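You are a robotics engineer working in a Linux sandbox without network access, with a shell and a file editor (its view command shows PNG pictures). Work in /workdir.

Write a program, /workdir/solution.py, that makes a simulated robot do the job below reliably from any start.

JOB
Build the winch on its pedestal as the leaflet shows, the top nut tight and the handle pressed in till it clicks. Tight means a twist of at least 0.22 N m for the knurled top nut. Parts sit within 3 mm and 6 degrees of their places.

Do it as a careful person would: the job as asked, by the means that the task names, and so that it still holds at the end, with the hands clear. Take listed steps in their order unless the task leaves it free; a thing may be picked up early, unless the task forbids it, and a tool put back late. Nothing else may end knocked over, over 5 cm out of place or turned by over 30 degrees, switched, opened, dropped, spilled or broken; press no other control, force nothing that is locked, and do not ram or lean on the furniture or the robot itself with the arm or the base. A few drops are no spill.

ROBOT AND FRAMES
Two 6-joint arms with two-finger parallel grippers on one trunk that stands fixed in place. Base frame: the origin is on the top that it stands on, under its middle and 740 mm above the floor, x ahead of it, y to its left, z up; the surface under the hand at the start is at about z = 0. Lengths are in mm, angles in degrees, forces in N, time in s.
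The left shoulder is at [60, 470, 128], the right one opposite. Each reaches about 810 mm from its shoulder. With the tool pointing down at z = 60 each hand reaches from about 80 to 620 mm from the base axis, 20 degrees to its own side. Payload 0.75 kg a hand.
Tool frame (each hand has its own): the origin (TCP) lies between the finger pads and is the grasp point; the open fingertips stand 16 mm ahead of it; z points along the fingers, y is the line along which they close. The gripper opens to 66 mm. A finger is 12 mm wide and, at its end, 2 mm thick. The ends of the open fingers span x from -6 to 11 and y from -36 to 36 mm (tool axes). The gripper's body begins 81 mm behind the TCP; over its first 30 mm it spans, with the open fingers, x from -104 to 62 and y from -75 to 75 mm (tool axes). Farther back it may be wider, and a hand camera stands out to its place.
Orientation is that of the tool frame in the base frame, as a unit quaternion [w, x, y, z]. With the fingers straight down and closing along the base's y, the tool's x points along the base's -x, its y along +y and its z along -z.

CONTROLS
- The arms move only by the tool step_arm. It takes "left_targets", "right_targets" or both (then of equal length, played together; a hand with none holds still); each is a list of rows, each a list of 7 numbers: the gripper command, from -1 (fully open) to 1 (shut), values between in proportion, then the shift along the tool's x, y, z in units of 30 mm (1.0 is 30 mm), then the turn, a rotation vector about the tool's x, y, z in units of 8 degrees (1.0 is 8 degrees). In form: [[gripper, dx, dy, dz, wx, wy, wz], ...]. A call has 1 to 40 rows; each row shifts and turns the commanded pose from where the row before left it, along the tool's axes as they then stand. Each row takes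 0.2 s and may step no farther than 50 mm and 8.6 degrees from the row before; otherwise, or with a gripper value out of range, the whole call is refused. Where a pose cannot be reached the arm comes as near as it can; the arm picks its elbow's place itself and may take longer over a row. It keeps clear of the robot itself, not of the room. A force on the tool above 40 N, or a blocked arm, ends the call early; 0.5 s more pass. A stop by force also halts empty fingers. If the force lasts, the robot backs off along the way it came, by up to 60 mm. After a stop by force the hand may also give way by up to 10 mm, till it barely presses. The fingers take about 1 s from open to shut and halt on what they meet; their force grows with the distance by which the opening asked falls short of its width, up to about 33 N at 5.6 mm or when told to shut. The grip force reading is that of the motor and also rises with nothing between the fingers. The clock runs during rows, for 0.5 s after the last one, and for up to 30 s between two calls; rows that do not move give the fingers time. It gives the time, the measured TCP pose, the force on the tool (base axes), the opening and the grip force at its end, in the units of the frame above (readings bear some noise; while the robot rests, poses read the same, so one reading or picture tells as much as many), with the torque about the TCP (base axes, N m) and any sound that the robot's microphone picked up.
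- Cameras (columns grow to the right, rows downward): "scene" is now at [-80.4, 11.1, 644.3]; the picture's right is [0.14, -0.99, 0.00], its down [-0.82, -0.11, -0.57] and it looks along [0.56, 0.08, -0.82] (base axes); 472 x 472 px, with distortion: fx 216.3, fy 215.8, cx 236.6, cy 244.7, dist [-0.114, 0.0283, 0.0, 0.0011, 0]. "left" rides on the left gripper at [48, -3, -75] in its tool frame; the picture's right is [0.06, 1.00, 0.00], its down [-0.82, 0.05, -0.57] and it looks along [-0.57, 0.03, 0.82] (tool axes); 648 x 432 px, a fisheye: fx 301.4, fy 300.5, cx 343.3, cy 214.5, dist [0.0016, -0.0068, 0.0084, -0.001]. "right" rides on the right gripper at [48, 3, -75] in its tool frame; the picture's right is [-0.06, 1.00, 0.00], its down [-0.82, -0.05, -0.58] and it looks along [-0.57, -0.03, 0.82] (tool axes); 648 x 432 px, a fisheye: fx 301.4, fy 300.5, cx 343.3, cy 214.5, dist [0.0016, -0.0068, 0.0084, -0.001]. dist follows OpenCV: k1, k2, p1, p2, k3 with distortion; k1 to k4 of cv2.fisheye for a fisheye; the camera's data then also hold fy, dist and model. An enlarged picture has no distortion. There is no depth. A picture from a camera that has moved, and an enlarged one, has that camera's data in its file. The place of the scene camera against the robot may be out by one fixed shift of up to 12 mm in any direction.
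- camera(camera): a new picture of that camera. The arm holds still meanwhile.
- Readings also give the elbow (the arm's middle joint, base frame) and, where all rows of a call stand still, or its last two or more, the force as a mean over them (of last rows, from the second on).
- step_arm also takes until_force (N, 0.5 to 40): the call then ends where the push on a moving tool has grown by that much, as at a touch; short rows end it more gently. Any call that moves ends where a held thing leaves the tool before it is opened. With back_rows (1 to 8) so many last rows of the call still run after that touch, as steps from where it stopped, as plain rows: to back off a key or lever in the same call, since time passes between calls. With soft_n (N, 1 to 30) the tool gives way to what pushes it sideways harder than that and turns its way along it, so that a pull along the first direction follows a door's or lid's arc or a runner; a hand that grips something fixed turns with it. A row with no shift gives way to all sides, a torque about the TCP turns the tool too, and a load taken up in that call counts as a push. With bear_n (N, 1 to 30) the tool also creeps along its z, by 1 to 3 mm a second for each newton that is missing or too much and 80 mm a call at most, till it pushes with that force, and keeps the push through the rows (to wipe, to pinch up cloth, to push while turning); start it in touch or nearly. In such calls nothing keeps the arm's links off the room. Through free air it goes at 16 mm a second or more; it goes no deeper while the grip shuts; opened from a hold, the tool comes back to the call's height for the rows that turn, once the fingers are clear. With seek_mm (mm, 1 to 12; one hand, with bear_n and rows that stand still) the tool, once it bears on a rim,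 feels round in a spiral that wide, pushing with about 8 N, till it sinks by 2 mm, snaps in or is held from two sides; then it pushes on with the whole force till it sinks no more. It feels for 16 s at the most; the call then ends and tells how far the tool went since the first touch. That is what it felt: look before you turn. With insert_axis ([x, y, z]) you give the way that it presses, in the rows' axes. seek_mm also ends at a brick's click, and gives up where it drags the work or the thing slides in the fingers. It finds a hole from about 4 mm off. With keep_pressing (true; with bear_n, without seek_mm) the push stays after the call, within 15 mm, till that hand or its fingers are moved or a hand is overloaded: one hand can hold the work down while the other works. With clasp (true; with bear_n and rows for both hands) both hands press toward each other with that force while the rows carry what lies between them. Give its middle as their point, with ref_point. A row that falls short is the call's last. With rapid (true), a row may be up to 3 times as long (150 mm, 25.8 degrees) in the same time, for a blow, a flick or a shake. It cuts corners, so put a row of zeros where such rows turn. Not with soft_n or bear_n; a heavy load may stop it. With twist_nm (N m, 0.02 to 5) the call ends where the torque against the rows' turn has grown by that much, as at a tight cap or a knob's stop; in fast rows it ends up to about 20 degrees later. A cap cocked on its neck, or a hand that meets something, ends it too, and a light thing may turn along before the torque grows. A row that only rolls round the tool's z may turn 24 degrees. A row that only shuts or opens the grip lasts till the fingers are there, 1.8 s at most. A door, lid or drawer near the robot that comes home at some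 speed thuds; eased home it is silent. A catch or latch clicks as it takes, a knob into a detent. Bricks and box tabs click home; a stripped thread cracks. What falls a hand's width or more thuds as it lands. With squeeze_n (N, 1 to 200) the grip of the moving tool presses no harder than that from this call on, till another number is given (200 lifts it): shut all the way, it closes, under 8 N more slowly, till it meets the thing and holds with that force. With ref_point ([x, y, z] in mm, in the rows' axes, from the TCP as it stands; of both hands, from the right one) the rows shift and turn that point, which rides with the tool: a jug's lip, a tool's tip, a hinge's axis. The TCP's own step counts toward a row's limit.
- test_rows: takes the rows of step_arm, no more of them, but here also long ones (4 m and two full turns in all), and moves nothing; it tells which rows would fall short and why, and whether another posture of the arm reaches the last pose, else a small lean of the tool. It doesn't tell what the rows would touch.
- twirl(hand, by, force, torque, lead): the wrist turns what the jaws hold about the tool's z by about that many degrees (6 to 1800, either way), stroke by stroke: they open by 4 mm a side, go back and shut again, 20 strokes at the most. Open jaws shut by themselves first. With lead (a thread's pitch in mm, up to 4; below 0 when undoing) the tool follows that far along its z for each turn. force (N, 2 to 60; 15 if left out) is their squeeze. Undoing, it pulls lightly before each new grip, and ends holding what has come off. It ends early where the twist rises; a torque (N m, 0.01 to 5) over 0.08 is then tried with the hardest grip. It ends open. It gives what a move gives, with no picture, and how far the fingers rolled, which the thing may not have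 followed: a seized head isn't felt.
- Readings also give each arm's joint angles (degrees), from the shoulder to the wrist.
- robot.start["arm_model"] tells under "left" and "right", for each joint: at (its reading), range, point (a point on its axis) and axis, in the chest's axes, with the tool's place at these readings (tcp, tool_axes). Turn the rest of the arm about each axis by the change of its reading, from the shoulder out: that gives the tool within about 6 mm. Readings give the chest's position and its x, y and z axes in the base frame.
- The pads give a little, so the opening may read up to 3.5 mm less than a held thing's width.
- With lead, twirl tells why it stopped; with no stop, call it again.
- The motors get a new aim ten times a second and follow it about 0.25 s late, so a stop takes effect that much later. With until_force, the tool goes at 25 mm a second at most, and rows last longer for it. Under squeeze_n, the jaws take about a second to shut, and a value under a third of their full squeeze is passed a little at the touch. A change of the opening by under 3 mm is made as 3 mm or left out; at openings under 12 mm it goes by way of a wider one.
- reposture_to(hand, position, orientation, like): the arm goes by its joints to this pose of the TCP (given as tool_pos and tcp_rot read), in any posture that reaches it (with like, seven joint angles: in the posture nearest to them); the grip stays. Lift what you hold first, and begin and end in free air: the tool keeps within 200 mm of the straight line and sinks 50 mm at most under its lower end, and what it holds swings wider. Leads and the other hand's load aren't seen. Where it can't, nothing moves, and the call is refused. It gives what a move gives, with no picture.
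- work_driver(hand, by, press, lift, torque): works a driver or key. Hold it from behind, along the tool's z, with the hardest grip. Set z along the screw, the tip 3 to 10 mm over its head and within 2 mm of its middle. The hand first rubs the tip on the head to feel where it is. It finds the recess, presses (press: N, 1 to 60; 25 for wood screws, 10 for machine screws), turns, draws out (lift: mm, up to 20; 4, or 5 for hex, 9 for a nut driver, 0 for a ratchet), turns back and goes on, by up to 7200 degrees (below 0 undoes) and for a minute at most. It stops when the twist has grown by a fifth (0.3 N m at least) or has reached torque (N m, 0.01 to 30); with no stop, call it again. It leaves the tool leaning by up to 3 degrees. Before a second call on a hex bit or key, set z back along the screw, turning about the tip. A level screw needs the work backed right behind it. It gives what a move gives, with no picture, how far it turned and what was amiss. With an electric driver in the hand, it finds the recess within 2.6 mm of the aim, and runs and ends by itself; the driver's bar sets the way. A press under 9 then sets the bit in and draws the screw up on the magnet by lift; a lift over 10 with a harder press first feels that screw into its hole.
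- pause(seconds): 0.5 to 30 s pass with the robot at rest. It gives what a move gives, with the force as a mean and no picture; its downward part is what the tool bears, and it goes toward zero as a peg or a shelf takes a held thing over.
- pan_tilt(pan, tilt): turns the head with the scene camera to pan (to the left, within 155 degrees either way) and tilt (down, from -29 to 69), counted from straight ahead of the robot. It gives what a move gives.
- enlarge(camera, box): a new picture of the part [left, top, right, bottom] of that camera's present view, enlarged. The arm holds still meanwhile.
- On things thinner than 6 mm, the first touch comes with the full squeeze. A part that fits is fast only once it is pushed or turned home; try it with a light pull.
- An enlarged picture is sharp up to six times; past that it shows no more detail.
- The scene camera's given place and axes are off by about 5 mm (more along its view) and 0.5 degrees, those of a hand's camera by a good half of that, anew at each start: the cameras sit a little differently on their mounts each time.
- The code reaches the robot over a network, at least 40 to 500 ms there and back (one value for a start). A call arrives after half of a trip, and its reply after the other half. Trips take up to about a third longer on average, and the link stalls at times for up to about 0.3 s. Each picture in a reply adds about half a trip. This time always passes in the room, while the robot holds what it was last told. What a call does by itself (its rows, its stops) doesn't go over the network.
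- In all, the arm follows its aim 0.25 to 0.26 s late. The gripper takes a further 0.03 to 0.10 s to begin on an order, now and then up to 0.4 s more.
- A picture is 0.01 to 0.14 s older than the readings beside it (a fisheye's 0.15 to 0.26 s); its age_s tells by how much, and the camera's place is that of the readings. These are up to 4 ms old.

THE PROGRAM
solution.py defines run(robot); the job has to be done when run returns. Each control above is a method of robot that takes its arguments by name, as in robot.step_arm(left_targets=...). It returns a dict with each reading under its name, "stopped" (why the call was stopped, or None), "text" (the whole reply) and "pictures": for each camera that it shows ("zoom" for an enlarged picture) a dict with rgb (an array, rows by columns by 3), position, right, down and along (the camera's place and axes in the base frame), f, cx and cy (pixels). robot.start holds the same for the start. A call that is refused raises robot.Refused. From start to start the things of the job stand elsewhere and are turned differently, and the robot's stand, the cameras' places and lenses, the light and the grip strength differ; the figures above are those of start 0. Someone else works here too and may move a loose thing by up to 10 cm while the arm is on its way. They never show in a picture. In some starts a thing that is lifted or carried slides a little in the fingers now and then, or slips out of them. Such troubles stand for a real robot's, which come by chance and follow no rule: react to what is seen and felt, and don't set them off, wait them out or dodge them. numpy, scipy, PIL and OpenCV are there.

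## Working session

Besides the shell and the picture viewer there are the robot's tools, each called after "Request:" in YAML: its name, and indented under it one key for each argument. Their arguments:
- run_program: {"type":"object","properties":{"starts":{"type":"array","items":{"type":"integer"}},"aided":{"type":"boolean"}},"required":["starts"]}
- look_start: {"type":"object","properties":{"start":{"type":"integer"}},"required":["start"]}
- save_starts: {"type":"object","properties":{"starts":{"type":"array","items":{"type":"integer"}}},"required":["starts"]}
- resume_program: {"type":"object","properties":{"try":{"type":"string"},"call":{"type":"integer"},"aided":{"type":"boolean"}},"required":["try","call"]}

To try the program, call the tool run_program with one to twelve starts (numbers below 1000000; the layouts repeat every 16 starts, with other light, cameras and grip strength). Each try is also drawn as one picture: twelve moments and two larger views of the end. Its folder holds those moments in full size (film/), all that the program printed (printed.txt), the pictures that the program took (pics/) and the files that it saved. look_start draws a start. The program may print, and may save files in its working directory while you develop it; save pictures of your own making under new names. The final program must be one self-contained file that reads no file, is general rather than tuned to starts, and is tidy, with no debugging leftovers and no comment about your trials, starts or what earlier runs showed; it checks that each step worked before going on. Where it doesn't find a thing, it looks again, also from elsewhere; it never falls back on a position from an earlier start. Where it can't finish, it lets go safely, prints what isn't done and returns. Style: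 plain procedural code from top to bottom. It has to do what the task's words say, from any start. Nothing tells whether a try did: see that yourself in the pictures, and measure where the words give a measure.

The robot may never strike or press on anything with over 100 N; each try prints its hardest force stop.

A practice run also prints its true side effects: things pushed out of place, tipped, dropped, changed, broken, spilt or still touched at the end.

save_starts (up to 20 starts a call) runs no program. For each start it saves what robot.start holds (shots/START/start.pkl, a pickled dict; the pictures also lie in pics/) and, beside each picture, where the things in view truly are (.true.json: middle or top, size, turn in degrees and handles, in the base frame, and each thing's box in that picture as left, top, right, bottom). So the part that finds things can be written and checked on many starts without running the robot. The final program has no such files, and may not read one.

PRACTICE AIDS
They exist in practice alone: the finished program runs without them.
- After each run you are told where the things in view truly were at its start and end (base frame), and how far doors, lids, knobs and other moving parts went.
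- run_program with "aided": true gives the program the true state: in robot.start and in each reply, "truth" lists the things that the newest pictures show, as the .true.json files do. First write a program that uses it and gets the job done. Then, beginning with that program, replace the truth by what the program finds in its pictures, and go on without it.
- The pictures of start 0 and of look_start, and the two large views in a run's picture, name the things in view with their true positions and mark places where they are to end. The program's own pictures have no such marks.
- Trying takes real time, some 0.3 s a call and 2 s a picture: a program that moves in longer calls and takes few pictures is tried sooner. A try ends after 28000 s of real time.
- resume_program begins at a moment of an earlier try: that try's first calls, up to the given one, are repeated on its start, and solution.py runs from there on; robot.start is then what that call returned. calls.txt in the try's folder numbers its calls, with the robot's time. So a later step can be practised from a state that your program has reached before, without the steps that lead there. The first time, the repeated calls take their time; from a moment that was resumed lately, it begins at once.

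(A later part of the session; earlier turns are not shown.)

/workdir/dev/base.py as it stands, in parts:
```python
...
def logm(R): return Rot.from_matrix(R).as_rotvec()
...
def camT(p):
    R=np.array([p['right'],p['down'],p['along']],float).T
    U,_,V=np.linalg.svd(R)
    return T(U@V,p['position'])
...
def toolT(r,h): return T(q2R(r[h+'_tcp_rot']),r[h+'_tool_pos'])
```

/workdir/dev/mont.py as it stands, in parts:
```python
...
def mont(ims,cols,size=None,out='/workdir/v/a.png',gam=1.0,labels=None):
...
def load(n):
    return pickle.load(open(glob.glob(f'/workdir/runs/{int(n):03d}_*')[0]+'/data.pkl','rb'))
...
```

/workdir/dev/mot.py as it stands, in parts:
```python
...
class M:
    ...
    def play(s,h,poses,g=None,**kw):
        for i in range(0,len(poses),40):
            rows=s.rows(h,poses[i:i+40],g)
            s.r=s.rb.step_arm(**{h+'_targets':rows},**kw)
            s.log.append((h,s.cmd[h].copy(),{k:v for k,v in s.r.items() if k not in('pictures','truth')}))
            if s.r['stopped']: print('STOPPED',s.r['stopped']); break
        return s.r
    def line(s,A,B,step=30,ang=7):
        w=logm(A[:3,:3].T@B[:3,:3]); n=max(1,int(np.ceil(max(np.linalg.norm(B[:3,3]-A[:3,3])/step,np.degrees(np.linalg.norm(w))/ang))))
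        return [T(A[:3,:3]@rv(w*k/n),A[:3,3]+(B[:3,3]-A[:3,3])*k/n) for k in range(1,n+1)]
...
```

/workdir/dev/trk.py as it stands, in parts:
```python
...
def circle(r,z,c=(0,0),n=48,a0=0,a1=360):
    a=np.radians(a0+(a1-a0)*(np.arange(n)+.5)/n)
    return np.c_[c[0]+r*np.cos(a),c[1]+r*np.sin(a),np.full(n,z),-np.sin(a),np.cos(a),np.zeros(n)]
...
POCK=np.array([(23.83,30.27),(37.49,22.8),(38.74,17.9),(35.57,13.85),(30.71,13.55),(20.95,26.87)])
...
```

```bash
cd /workdir/dev; cat > err1.py <<'EOF'
from trk import *
def qread(r,h):
    q=q6(r,h); M=toolT(r,h)
    f=lambda x:np.r_[(x-q)/.03,(fk(h,x)[:3,3]-M[:3,3])/.15,np.degrees(logm(fk(h,x)[:3,:3]@M[:3,:3].T))/.05]
    return least_squares(f,q).x
def grav(h,q):
    M,A,O=fk(h,q,True); ms=[(2,(O[1]+O[2])/2*1.0,.8),(3,O[2]*.5+O[3]*.5,.75),(5,app(M,[0,0,-130]),.3),(6,app(M,[-15,0,-95]),.65)]
    return np.array([sum(np.cross(c-O[j],[0,0,-9.81e-3*m])@A[j] for k,c,m in ms if k>j) for j in range(6)])
if __name__=='__main__':
  for s in (2,0,7):
    D=pickle.load(open(f'../runs/008_start{s}/data.pkl','rb'))
    for h in ('left','right'):
        O=[o for o in D['out'] if o['h']==h and o['i2']['n']>200 and o['i2']['inl']>.55]
        Q=[qread(o['r'],h) for o in O]; G=[grav(h,q) for q in Q]
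        X=np.mean([inv(toolT(o['r'],h))@o['Cr'] for o in O],0); X=camT(dict(right=X[:3,0],down=X[:3,1],along=X[:3,2],position=X[:3,3]))
        def pred(x,q,g):
            M=fk(h,q+x[:6]+x[18:24]*g); M=T(rv(np.radians(x[6:9]))@M[:3,:3],M[:3,3]+x[9:12])
            return M@T(rv(np.radians(x[12:15])),x[15:18])@X
        for name,use in (('joints+mount',[0,1,2,3,4,5,9,10,11,12,13,14,15,16,17]),('rot+mount',range(6,18)),('all',range(18)),('all+g',range(24))):
            use=list(use)
            def res(y):
                x=np.zeros(24); x[use]=y; R=[]
                for o,q,g in zip(O,Q,G):
                    C=pred(x,q,g); R.append(np.r_[np.degrees(logm(o['C'][:3,:3]@C[:3,:3].T))*5,o['C'][:3,3]-C[:3,3]])
                return np.r_[np.ravel(R),y*.1]
            o=least_squares(res,np.zeros(len(use)),loss='soft_l1'); R=o.fun[:6*len(O)].reshape(-1,6); x=np.zeros(24); x[use]=o.x
            print(s,h,len(O),name,'rot',1.48*np.median(abs(R[:,:3]),0)/5,'pos',1.48*np.median(abs(R[:,3:]),0))
            if name.startswith('all+'): print('    dq',x[:6],'Rw',x[6:9],'dp',x[9:12],'mount',x[12:18],'g',x[18:])
EOF
python3 err1.py
```

```text
2 left 55 joints+mount rot [0.21 0.22 0.11] pos [0.86 1.31 1.58]
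2 left 55 rot+mount rot [0.64 0.39 0.87] pos [2.15 1.58 3.2 ]
2 left 55 all rot [0.24 0.17 0.08] pos [0.84 1.25 1.31]
2 left 55 all+g rot [0.26 0.18 0.09] pos [0.8  1.26 1.32]
    dq [ 0.95 -0.31 -0.3  -2.88 -1.17 -0.65] Rw [-0.23  0.41 -0.03] dp [-4.38 -1.44 -1.23] mount [-0.1   0.41  0.65 -1.55 -2.58  1.14] g [-0.    0.02  0.01  0.16 -0.23  0.6 ]
2 right 53 joints+mount rot [0.25 0.21 0.07] pos [1.07 1.43 1.79]
2 right 53 rot+mount rot [0.64 0.45 0.29] pos [1.37 1.86 2.59]
2 right 53 all rot [0.26 0.22 0.07] pos [1.14 1.53 1.67]
2 right 53 all+g rot [0.26 0.22 0.08] pos [1.32 1.29 1.6 ]
    dq [-0.48 -0.28  1.1   1.76  0.06  1.53] Rw [ 0.18 -0.06 -0.12] dp [ 0.72 -1.57  0.24] mount [ 0.12 -0.1   1.54  0.15 -3.41  0.12] g [ 0.    0.02 -0.24 -0.08  0.23  0.43]
0 left 55 joints+mount rot [0.29 0.4  0.1 ] pos [1.65 1.39 2.49]
0 left 55 rot+mount rot [0.44 0.68 0.93] pos [1.63 1.45 3.01]
0 left 55 all rot [0.22 0.35 0.09] pos [1.65 1.21 2.34]
0 left 55 all+g rot [0.22 0.35 0.09] pos [1.74 1.14 1.88]
    dq [-0.64 -0.07  1.06  0.62 -2.35 -1.44] Rw [-0.54  0.07 -0.14] dp [-9.25 -1.14  1.19] mount [-0.2  -0.03  1.44  0.43 -0.92 -1.47] g [-0.   -0.   -0.24  0.23  0.25  0.98]
0 right 49 joints+mount rot [0.25 0.29 0.12] pos [1.13 1.15 1.81]
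0 right 49 rot+mount rot [0.54 0.72 1.69] pos [3.57 1.93 3.45]
0 right 49 all rot [0.21 0.19 0.12] pos [1.22 1.09 2.07]
0 right 49 all+g rot [0.22 0.25 0.18] pos [1.23 0.99 1.86]
    dq [ 1.82 -0.19 -0.7  -5.48  1.38 -0.32] Rw [-0.21 -0.31  0.04] dp [ 4.88  3.57 -1.45] mount [-0.23  0.18 -0.35 -8.4  -0.85  3.75] g [-0.   -0.    0.22  0.42 -0.27 -3.54]
7 left 52 joints+mount rot [0.25 0.33 0.09] pos [1.39 1.76 1.33]
7 left 52 rot+mount rot [0.32 0.73 0.58] pos [1.67 2.15 2.85]
7 left 52 all rot [0.3  0.33 0.08] pos [1.43 1.71 1.18]
7 left 52 all+g rot [0.2  0.2  0.07] pos [1.28 1.54 1.22]
    dq [ 0.62 -0.32  1.24 -2.32  0.23  0.05] Rw [-0.21 -0.35 -0.  ] dp [ 1.77 -3.05  0.38] mount [ 0.23 -0.   -0.06  3.45  1.4  -3.41] g [ 0.    0.07 -0.17 -0.13  0.1  -1.27]
7 right 53 joints+mount rot [0.09 0.13 0.08] pos [0.71 0.71 1.29]
7 right 53 rot+mount rot [0.82 0.31 0.74] pos [1.83 1.24 2.51]
7 right 53 all rot [0.1  0.15 0.05] pos [0.76 0.61 1.2 ]
7 right 53 all+g rot [0.12 0.14 0.05] pos [0.74 0.67 1.02]
    dq [ 0.86  0.24 -0.78 -2.72 -1.18 -0.61] Rw [-0.34 -0.39  0.24] dp [-5.5   1.7   0.04] mount [-0.08  0.14 -0.61  0.29 -1.08 -2.78] g [ 0.    0.01  0.14  0.1  -0.08 -0.97]
```

```bash
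cd /workdir/dev; cat > err2.py <<'EOF'
from err1 import *
for s in (2,0,7):
    D=pickle.load(open(f'../runs/008_start{s}/data.pkl','rb'))
    for h in ('left','right'):
        O=[o for o in D['out'] if o['h']==h and o['i2']['n']>200 and o['i2']['inl']>.6]
        Q=[qread(o['r'],h) for o in O]; G=[grav(h,q) for q in Q]; ped=D['ped']+[0,0,50]
        X=np.mean([inv(toolT(o['r'],h))@o['Cr'] for o in O],0); X=camT(dict(right=X[:3,0],down=X[:3,1],along=X[:3,2],position=X[:3,3]))
        def pred(x,q,g):
            M=fk(h,q+x[:6]+x[18:24]*g+x[24:30]*np.tanh(g/.02)+x[30:36]*np.sin(np.radians(q))+x[36:42]*np.cos(np.radians(q))+x[42:48]*q/57); M=T(rv(np.radians(x[6:9]))@M[:3,:3],M[:3,3]+x[9:12])
            return M@T(rv(np.radians(x[12:15])),x[15:18])@X
        b=[0,1,2,3,4,5,9,10,11,12,13,14,15,16,17]
        for name,use in (('base',b),('+Rw',b+[6,7,8]),('+g',b+[19,20,21,22,23]),('+lash',b+[25,26,27,28,29]),('+gain',b+[*range(42,48)]),('+sin',b+[*range(30,42)])):
            def res(y):
                x=np.zeros(48); x[use]=y; R=[]
                for o,q,g in zip(O,Q,G):
                    C=pred(x,q,g); e=app(C@inv(o['C']),ped)-ped
                    R.append(np.r_[np.degrees(logm(o['C'][:3,:3]@C[:3,:3].T))*3,e])
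                return np.r_[np.ravel(R),y*.1]
            o=least_squares(res,np.zeros(len(use)),loss='soft_l1',f_scale=.5); R=o.fun[:6*len(O)].reshape(-1,6); x=np.zeros(48); x[use]=o.x
            print(s,h,len(O),name,'rot',1.48*np.median(abs(R[:,:3]),0)/3,'ped',1.48*np.median(abs(R[:,3:]),0),o.x[15:] if name!='base' else o.x)
EOF
python3 err2.py
```

```text
2 left 53 base rot [0.25 0.36 0.08] ped [0.38 0.54 0.95] [ 1.06  0.02 -0.37 -2.76 -1.25 -0.6  -4.74 -0.68 -0.54  0.08  0.3   0.6  -1.45 -1.99  1.57]
2 left 53 +Rw rot [0.21 0.23 0.08] ped [0.35 0.37 1.04] [-0.06  0.36 -0.01]
2 left 53 +g rot [0.24 0.33 0.08] ped [0.3  0.51 0.91] [ 0.01  0.02  0.23 -0.02 -2.28]
2 left 53 +lash rot [0.24 0.34 0.08] ped [0.32 0.47 0.85] [ 0.01 -0.17  0.04  0.01 -0.08]
2 left 53 +gain rot [0.26 0.33 0.1 ] ped [0.38 0.44 0.8 ] [ 0.07 -0.05 -0.19 -0.19 -0.1  -0.02]
2 left 53 +sin rot [0.24 0.32 0.07] ped [0.26 0.39 0.85] [-0.23 -0.05  0.12 -0.24 -0.27 -0.05 -0.18  0.01  0.23  0.08  0.08 -0.11]
2 right 53 base rot [0.24 0.18 0.08] ped [0.15 0.34 0.66] [-0.62 -0.17  0.02  1.85  0.11  1.53  0.16 -1.29 -0.22  0.14 -0.15  1.53  0.1  -3.39  0.47]
2 right 53 +Rw rot [0.25 0.19 0.07] ped [0.17 0.31 0.65] [ 0.1  -0.01 -0.06]
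2 right 53 +g rot [0.25 0.21 0.08] ped [0.14 0.29 0.62] [ 0.01 -0.05 -0.12 -0.03  0.45]
2 right 53 +lash rot [0.25 0.2  0.07] ped [0.15 0.34 0.66] [-0.08  0.01 -0.01  0.   -0.01]
2 right 53 +gain rot [0.25 0.19 0.07] ped [0.14 0.31 0.6 ] [-0.01  0.04 -0.06  0.05 -0.01 -0.  ]
2 right 53 +sin rot [0.26 0.21 0.08] ped [0.14 0.32 0.6 ] [-0.04  0.02  0.13  0.05 -0.13 -0.01  0.01 -0.27  0.07 -0.05 -0.01 -0.02]
0 left 55 base rot [0.31 0.42 0.09] ped [0.28 0.28 0.83] [-0.31 -0.2  -0.14  0.68 -2.27 -1.36 -8.44 -0.22 -1.64 -0.1  -0.05  1.35  0.64 -0.95 -1.57]
0 left 55 +Rw rot [0.26 0.41 0.08] ped [0.3  0.26 0.96] [-0.22  0.24  0.06]
0 left 55 +g rot [0.33 0.45 0.08] ped [0.27 0.31 0.72] [-0.   -0.12 -0.05 -0.07 -0.52]
0 left 55 +lash rot [0.29 0.43 0.08] ped [0.26 0.27 0.86] [-0.1  -0.07 -0.02 -0.02 -0.  ]
0 left 55 +gain rot [0.32 0.43 0.07] ped [0.34 0.26 0.85] [ 0.04  0.04 -0.02  0.    0.1  -0.  ]
0 left 55 +sin rot [0.33 0.44 0.08] ped [0.27 0.35 0.78] [ 0.1   0.17 -0.31 -0.04 -0.26 -0.01  0.    0.6  -0.08 -0.05 -0.08 -0.06]
0 right 48 base rot [0.32 0.34 0.12] ped [0.47 0.68 0.85] [ 1.71 -0.07  0.12 -5.65  1.32 -0.42  4.33  5.07 -3.51 -0.08  0.16 -0.47 -7.51 -0.78  1.29]
0 right 48 +Rw rot [0.33 0.31 0.13] ped [0.39 0.6  0.8 ] [-0.2  -0.25  0.05]
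0 right 48 +g rot [0.29 0.3  0.11] ped [0.45 0.73 0.85] [-0.   -0.11  0.37  0.44 -2.  ]
0 right 48 +lash rot [0.34 0.29 0.12] ped [0.54 0.65 0.86] [-0.06  0.1   0.06  0.09 -0.06]
0 right 48 +gain rot [0.29 0.31 0.09] ped [0.45 0.55 0.88] [ 0.19 -0.05 -0.21 -0.24 -0.16 -0.02]
0 right 48 +sin rot [0.32 0.32 0.1 ] ped [0.48 0.52 0.94] [ 0.45 -0.16 -0.13 -0.22  0.42 -0.04  0.05 -0.68  0.12  0.03  0.19  0.02]
7 left 52 base rot [0.29 0.34 0.08] ped [0.21 0.24 0.51] [ 0.71  0.11  0.19 -2.44  0.3   0.08  1.72 -2.39  0.48  0.25  0.07 -0.09  2.95  1.38 -1.53]
7 left 52 +Rw rot [0.27 0.31 0.07] ped [0.24 0.25 0.56] [ 0.01 -0.18  0.04]
7 left 52 +g rot [0.28 0.27 0.06] ped [0.31 0.2  0.53] [ 0.03 -0.09 -0.27 -0.24 -0.55]
7 left 52 +lash rot [0.3  0.33 0.07] ped [0.23 0.2  0.51] [ 0.06  0.09 -0.04 -0.01 -0.  ]
7 left 52 +gain rot [0.3  0.25 0.07] ped [0.29 0.27 0.49] [0.2  0.41 0.03 0.12 0.08 0.  ]
7 left 52 +sin rot [0.31 0.25 0.07] ped [0.26 0.24 0.47] [ 0.16  0.42 -0.07  0.13 -0.07  0.   -0.15 -0.27 -0.04 -0.05 -0.1  -0.02]
7 right 53 base rot [0.19 0.11 0.08] ped [0.27 0.25 0.53] [ 0.84  0.43 -0.31 -2.91 -1.1  -0.77 -5.72  2.02 -0.68  0.07  0.21 -0.77  0.27 -0.96 -3.73]
7 right 53 +Rw rot [0.15 0.12 0.05] ped [0.24 0.27 0.48] [-0.2  -0.45  0.34]
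7 right 53 +g rot [0.21 0.11 0.09] ped [0.25 0.31 0.51] [0.01 0.04 0.14 0.13 0.32]
7 right 53 +lash rot [0.2  0.11 0.09] ped [0.27 0.27 0.53] [ 0.22 -0.16  0.01  0.07  0.  ]
7 right 53 +gain rot [0.19 0.12 0.1 ] ped [0.26 0.26 0.48] [-0.05 -0.04 -0.04 -0.08 -0.05 -0.01]
7 right 53 +sin rot [0.19 0.13 0.09] ped [0.27 0.27 0.47] [ 0.21 -0.13  0.05 -0.12 -0.04 -0.04  0.2  -0.24  0.07 -0.19  0.03 -0.01]
```

```bash
cd /workdir/dev
cat > lag1.py <<'EOF'
from err1 import *
for s in (2,0,7):
    D=pickle.load(open(f'../runs/008_start{s}/data.pkl','rb'))
    for h in ('left','right'):
        L=[l for l in D['log'] if l[0]==h]
        qm=np.array([qread(l[2],h) for l in L]); qc=np.array([min(ik(h,l[1]),key=lambda x:abs(x-q).sum()) for l,q in zip(L,qm)])
        G=np.array([grav(h,q) for q in qm])[1:]; d=np.diff(qc,axis=0); e=(qc-qm)[1:]
        print(s,h)
        for j in range(6):
            k=(abs(d[:,j])>1.2)&(abs(e).max(1)<3)
            A=np.c_[np.ones(k.sum()),np.sign(d[k,j]),G[k,j],np.sign(d[k,j])*abs(G[k,j])]
            o=least_squares(lambda x:np.r_[A@x-e[k,j],x*.01],np.zeros(4),loss='soft_l1',f_scale=.03)
            print('   j',j,'c,sgn,g,sgn*g',o.x.round(3),'res',(1.48*np.median(abs(o.fun))).round(3),'g range',G[:,j].min().round(2),G[:,j].max().round(2))
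EOF
python3 lag1.py
```

```text
2 left
   j 0 c,sgn,g,sgn*g [-0.04  0.28  0.    0.  ] res 0.133 g range 0.0 0.0
   j 1 c,sgn,g,sgn*g [-0.27  0.22 -0.12  0.05] res 0.207 g range 1.99 8.92
   j 2 c,sgn,g,sgn*g [-1.39 -0.35  0.26  0.19] res 0.315 g range 3.35 4.39
   j 3 c,sgn,g,sgn*g [ 0.01  0.13 -0.61  0.05] res 0.146 g range -0.65 0.59
   j 4 c,sgn,g,sgn*g [-0.02  0.16 -0.59 -0.09] res 0.179 g range -0.2 0.58
   j 5 c,sgn,g,sgn*g [-0.04  0.31  2.81 -2.59] res 0.173 g range -0.04 0.02
2 right
   j 0 c,sgn,g,sgn*g [0.01 0.22 0.   0.  ] res 0.152 g range 0.0 0.0
   j 1 c,sgn,g,sgn*g [-0.03  0.15 -0.14  0.08] res 0.178 g range 1.72 8.67
   j 2 c,sgn,g,sgn*g [-0.98  1.31  0.09 -0.19] res 0.264 g range 3.53 4.43
   j 3 c,sgn,g,sgn*g [ 0.1   0.06 -0.5   0.38] res 0.143 g range -0.56 0.6
   j 4 c,sgn,g,sgn*g [ 0.11  0.12 -0.85 -0.14] res 0.25 g range -0.32 0.54
   j 5 c,sgn,g,sgn*g [ 0.06  0.3   5.07 -3.27] res 0.18 g range -0.03 0.05
0 left
   j 0 c,sgn,g,sgn*g [0.15 0.16 0.   0.  ] res 0.238 g range 0.0 0.0
   j 1 c,sgn,g,sgn*g [ 0.04  0.06 -0.12  0.09] res 0.28 g range 0.94 8.49
   j 2 c,sgn,g,sgn*g [-2.68  1.24  0.41 -0.17] res 0.445 g range 3.21 4.46
   j 3 c,sgn,g,sgn*g [-0.05  0.13 -0.54  0.22] res 0.105 g range -0.52 0.5
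   j 4 c,sgn,g,sgn*g [ 0.27  0.17 -0.93 -0.69] res 0.291 g range -0.22 0.56
   j 5 c,sgn,g,sgn*g [0.14 0.26 4.77 1.71] res 0.271 g range -0.03 0.02
0 right
   j 0 c,sgn,g,sgn*g [-0.03  0.22  0.    0.  ] res 0.167 g range 0.0 0.0
   j 1 c,sgn,g,sgn*g [-0.03  0.17 -0.14  0.08] res 0.246 g range 4.03 9.28
   j 2 c,sgn,g,sgn*g [-0.26  1.93 -0.08 -0.35] res 0.458 g range 3.52 4.4
   j 3 c,sgn,g,sgn*g [ 0.04  0.09 -0.87  0.03] res 0.117 g range -0.64 0.44
   j 4 c,sgn,g,sgn*g [-0.06  0.19 -0.57 -0.36] res 0.25 g range -0.19 0.49
   j 5 c,sgn,g,sgn*g [ 0.03  0.24 -3.09  4.95] res 0.183 g range -0.03 0.04
7 left
   j 0 c,sgn,g,sgn*g [0.04 0.23 0.   0.  ] res 0.116 g range 0.0 0.0
   j 1 c,sgn,g,sgn*g [ 0.3   0.37 -0.21  0.04] res 0.178 g range 0.5 8.84
   j 2 c,sgn,g,sgn*g [ 0.58  0.13 -0.31  0.06] res 0.269 g range 3.23 4.25
   j 3 c,sgn,g,sgn*g [-0.04  0.1  -0.54  0.12] res 0.124 g range -0.6 0.53
   j 4 c,sgn,g,sgn*g [ 0.09  0.01 -0.59  0.31] res 0.188 g range -0.27 0.44
   j 5 c,sgn,g,sgn*g [ 0.11  0.36  2.4  -0.1 ] res 0.17 g range -0.02 0.02
7 right
   j 0 c,sgn,g,sgn*g [0.16 0.14 0.   0.  ] res 0.177 g range 0.0 0.0
   j 1 c,sgn,g,sgn*g [ 0.31  0.24 -0.18  0.06] res 0.233 g range 4.1 8.93
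   j 2 c,sgn,g,sgn*g [ 0.89 -1.12 -0.42  0.43] res 0.385 g range 3.56 4.44
   j 3 c,sgn,g,sgn*g [-0.04  0.1  -0.53  0.15] res 0.171 g range -0.61 0.46
   j 4 c,sgn,g,sgn*g [-0.04 -0.03  0.26  0.9 ] res 0.289 g range -0.11 0.61
   j 5 c,sgn,g,sgn*g [ 0.24  0.31  8.25 -2.63] res 0.271 g range -0.02 0.03
```

```bash
cd /workdir; cat > solution.py <<'EOF'
import sys; sys.path.insert(0,'/workdir/dev')
from err1 import *
def run(robot):
    m=M(robot); rng=np.random.default_rng(1); h='left'; out={}
    for name,P in (('far',T(ori(-110,35),[420,200,200])),('near',T(ori(120,0),[300,350,160]))):
        m.jgo(h,P); q0=ik(h,P)[0]
        def go(Q):
            m.play(h,[fk(h,q) for q in Q]); return np.r_[m.r['time_s'],Q[-1]-q0,qread(m.r,h)-q0,m.r[h+'_force']]
        L=[]
        for a in list(np.arange(0,2,.2))+list(np.arange(2,-2,-.2))+list(np.arange(-2,1.1,.2))+[1]*10: L.append(go([q0+a]))
        out[name+'loop']=np.array(L)
        for dn,amps in (('d1',[1.5,-1.3,1.1,-.9,.7,-.5,.3,0]),('d2',np.repeat([1.2,-1,.8,-.6,.4,-.2,0],2)),('d3',np.r_[np.linspace(2,.2,14)*(-1)**np.arange(14),0])):
            L=[]
            for k in range(8):
                q=q0+rng.uniform(-1,1,6); L.append(go([q+a*np.array([.6,1,1,.6,.6,.7]) for a in amps]))
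            out[name+dn]=np.array(L)
        L=[]
        for k in range(20):
            if k%4==0: q=q0+rng.uniform(-2,2,6)
            L.append(go([q]))
        out[name+'step']=np.array(L)
        out[name+'q']=q0
    pickle.dump(out,open('data.pkl','wb'))
EOF
```

```text
(no output)
```

Request:
run_program:
  starts: [0]
  aided: true

```text
start 0: the program crashed; ended at 99 s after 74 calls; force stops 0; side effects: none; picture: runs/009_start0/film.png
truly, at the start (base frame, mm): gear pin middle [648.0, -153.0, 15.0], turned 21.0 degrees; gear middle [524.0, 147.0, 6.0], turned 44.0 degrees; gear pin middle [369.0, -113.0, 15.0], turned 104.0 degrees; gear middle [314.0, -210.0, 6.0], turned 86.0 degrees; pawl middle [565.0, -144.0, 7.0], turned -152.0 degrees; pawl middle [433.0, -264.0, 7.0], turned 112.0 degrees; pawl middle [327.0, -155.0, 7.0], turned 128.0 degrees; pawl middle [283.0, -126.0, 7.0], turned -9.0 degrees; drum washer middle [495.0, -204.0, 15.0], turned -90.0 degrees; roller cage middle [386.0, -222.0, 12.0], turned -104.0 degrees; roller cage middle [632.0, -267.0, 12.0], turned -73.0 degrees; spacer middle [305.0, -289.0, 5.0], turned -46.0 degrees; drum middle [402.0, 284.0, 50.0], turned -89.0 degrees; deep jaw middle [340.0, 459.0, 17.0], turned 14.0 degrees; stripper ring middle [502.0, 48.0, 5.0], turned -38.0 degrees; flat jaw middle [272.0, 290.0, 8.0], turned 169.0 degrees
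truly, at the end (base frame, mm): gear pin middle [648.0, -153.0, 15.0], turned 21.0 degrees; gear middle [524.0, 147.0, 6.0], turned 44.0 degrees; gear pin middle [369.0, -113.0, 15.0], turned 104.0 degrees; gear middle [314.0, -210.0, 6.0], turned 86.0 degrees; pawl middle [565.0, -144.0, 7.0], turned -152.0 degrees; pawl middle [433.0, -264.0, 7.0], turned 112.0 degrees; pawl middle [327.0, -155.0, 7.0], turned 128.0 degrees; pawl middle [283.0, -126.0, 7.0], turned -9.0 degrees; drum washer middle [495.0, -204.0, 15.0], turned -90.0 degrees; roller cage middle [386.0, -222.0, 12.0], turned -104.0 degrees; roller cage middle [632.0, -267.0, 12.0], turned -73.0 degrees; spacer middle [305.0, -289.0, 5.0], turned -46.0 degrees; drum middle [402.0, 284.0, 50.0], turned -89.0 degrees; deep jaw middle [340.0, 459.0, 17.0], turned 14.0 degrees; stripper ring middle [502.0, 48.0, 5.0], turned -38.0 degrees; flat jaw middle [272.0, 290.0, 8.0], turned 169.0 degrees
Traceback (most recent call last):
  File "solution.py", line 15, in run
    q=q0+rng.uniform(-1,1,6); L.append(go([q+a*np.array([.6,1,1,.6,.6,.7]) for a in amps]))
                                       ~~^^^^^^^^^^^^^^^^^^^^^^^^^^^^^^^^^^^^^^^^^^^^^^^^^
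  File "solution.py", line 8, in go
    m.play(h,[fk(h,q) for q in Q]); return np.r_[m.r['time_s'],Q[-1]-q0,qread(m.r,h)-q0,m.r[h+'_force']]
    ~~~~~~^^^^^^^^^^^^^^^^^^^^^^^^
  File "/workdir/dev/mot.py", line 18, in play
    s.r=s.rb.step_arm(**{h+'_targets':rows},**kw)
        ~~~~~~~~~~~~~^^^^^^^^^^^^^^^^^^^^^^^^^^^^
Refused: row 2 steps farther than a row can; nothing moved
```

```bash
cd /workdir/dev; cat >> mont.py <<'EOF'
def plot(series,W=480,H=360,title=''):
    im=np.full((H,W,3),255,np.uint8); X=np.concatenate([s[0] for s in series]); Y=np.concatenate([s[1] for s in series])
    x0,x1,y0,y1=X.min(),X.max()+1e-9,Y.min(),Y.max()+1e-9
    f=lambda x,y:(int(40+(x-x0)/(x1-x0)*(W-50)),int(H-20-(y-y0)/(y1-y0)*(H-40)))
    for v in np.linspace(y0,y1,7): cv2.line(im,f(x0,v),f(x1,v),(220,220,220)); cv2.putText(im,'%.2f'%v,(0,f(x0,v)[1]),0,.35,(0,0,0))
    for v in np.linspace(x0,x1,7): cv2.line(im,f(v,y0),f(v,y1),(220,220,220)); cv2.putText(im,'%.1f'%v,(f(v,y0)[0]-12,H-5),0,.35,(0,0,0))
    for (x,y),c in zip(series,[(255,0,0),(0,0,255),(0,160,0),(200,120,0),(160,0,160),(0,160,160)]*3):
        p=[f(a,b) for a,b in zip(x,y)]; cv2.polylines(im,[np.array(p)],False,c,1,cv2.LINE_AA)
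        for u in p: cv2.circle(im,u,2,c,-1)
    cv2.putText(im,title,(60,12),0,.45,(0,0,0)); return im
EOF
python3 -c "
from mot import *
from mont import *
D=load(9)
ims=[plot([(D[n+'loop'][:,1+j],D[n+'loop'][:,1+j]-D[n+'loop'][:,7+j]) for n in ('far','near')],title='lag vs cmd j%d'%j) for j in range(6)]
mont(ims,3)
for n in ('far','near'):
    print(D[n+'q'])
    for d in ('d1','d2','d3'):
        e=D[n+d][:,1:7]-D[n+d][:,7:13]; print(n,d,e.mean(0),e.std(0))
L=D['farstep']; print(np.c_[L[:,1:7],L[:,1:7]-L[:,7:13],L[:,13:]][:12])
"
```

```text
Traceback (most recent call last):
  File "<string>", line 4, in <module>
    D=load(9)
  File "/workdir/dev/mont.py", line 15, in load
    return pickle.load(open(glob.glob(f'/workdir/runs/{int(n):03d}_*')[0]+'/data.pkl','rb'))
                       ~~~~^^^^^^^^^^^^^^^^^^^^^^^^^^^^^^^^^^^^^^^^^^^^^^^^^^^^^^^^^^^^^^^^
FileNotFoundError: [Errno 2] No such file or directory: '/workdir/runs/009_start0/data.pkl'
```

View /workdir/v/a.png

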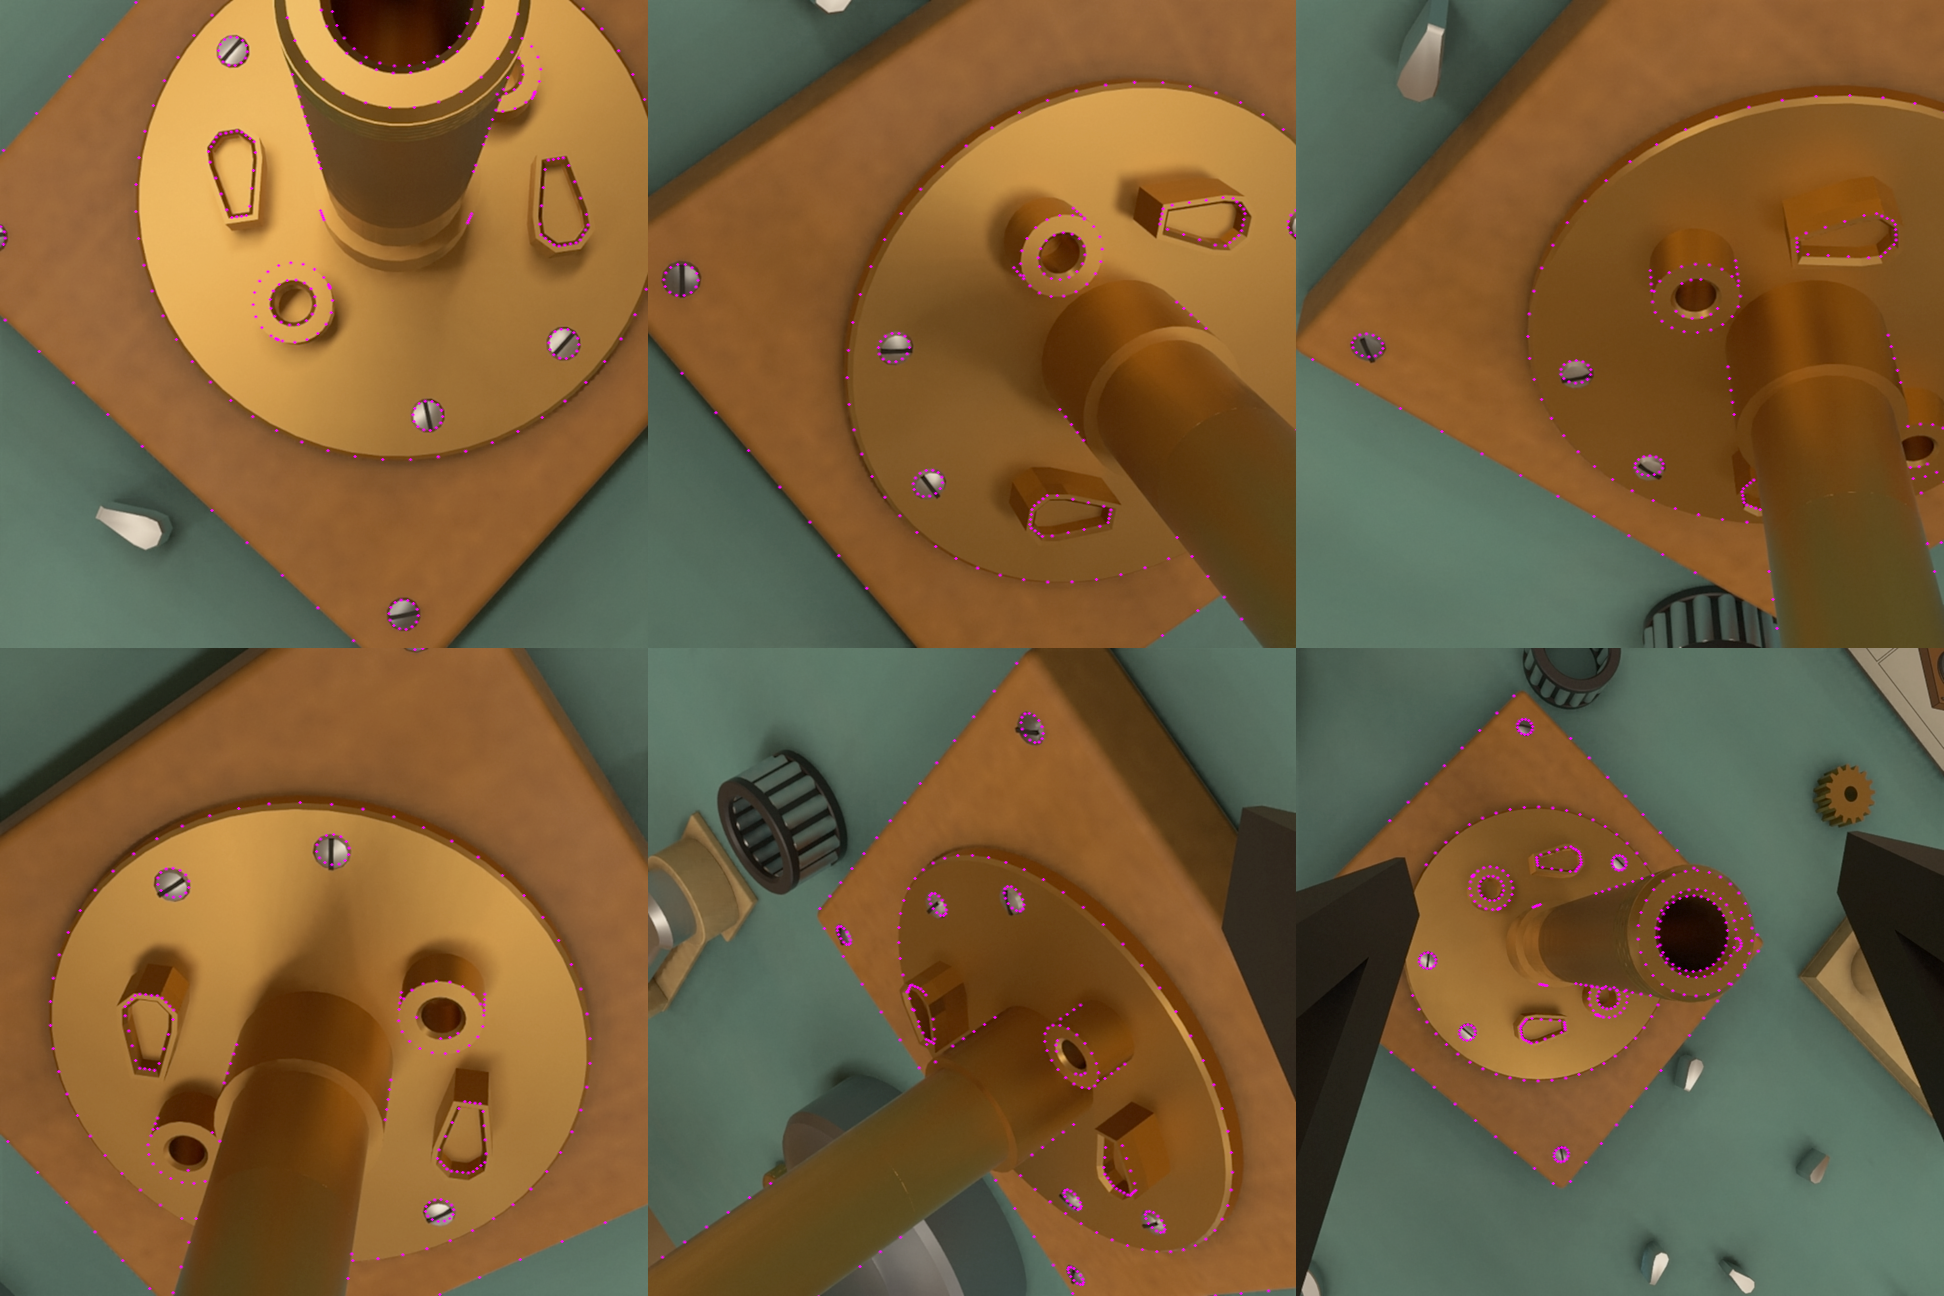

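```bash
cd /workdir; ls; ls dev runs; wc -l dev/*.py
```

```text
dev
pics
runs
shots
solution.py
start0
v
dev:
__pycache__
base.py
err1.py
err2.py
kin.py
lag1.py
mont.py
mot.py
ped1.py
ped2.pkl
ped2.py
ped_cams.pkl
pnp0.py
trk.py

runs:
002_start1
003_start0
004_start0
005_start0
006_start0
007_start2
008_start0
008_start2
008_start7
009_start0
   59 dev/base.py
   28 dev/err1.py
   20 dev/err2.py
   42 dev/kin.py
   13 dev/lag1.py
   40 dev/mont.py
   90 dev/mot.py
   42 dev/ped1.py
   53 dev/ped2.py
   21 dev/pnp0.py
  102 dev/trk.py
  510 total
```

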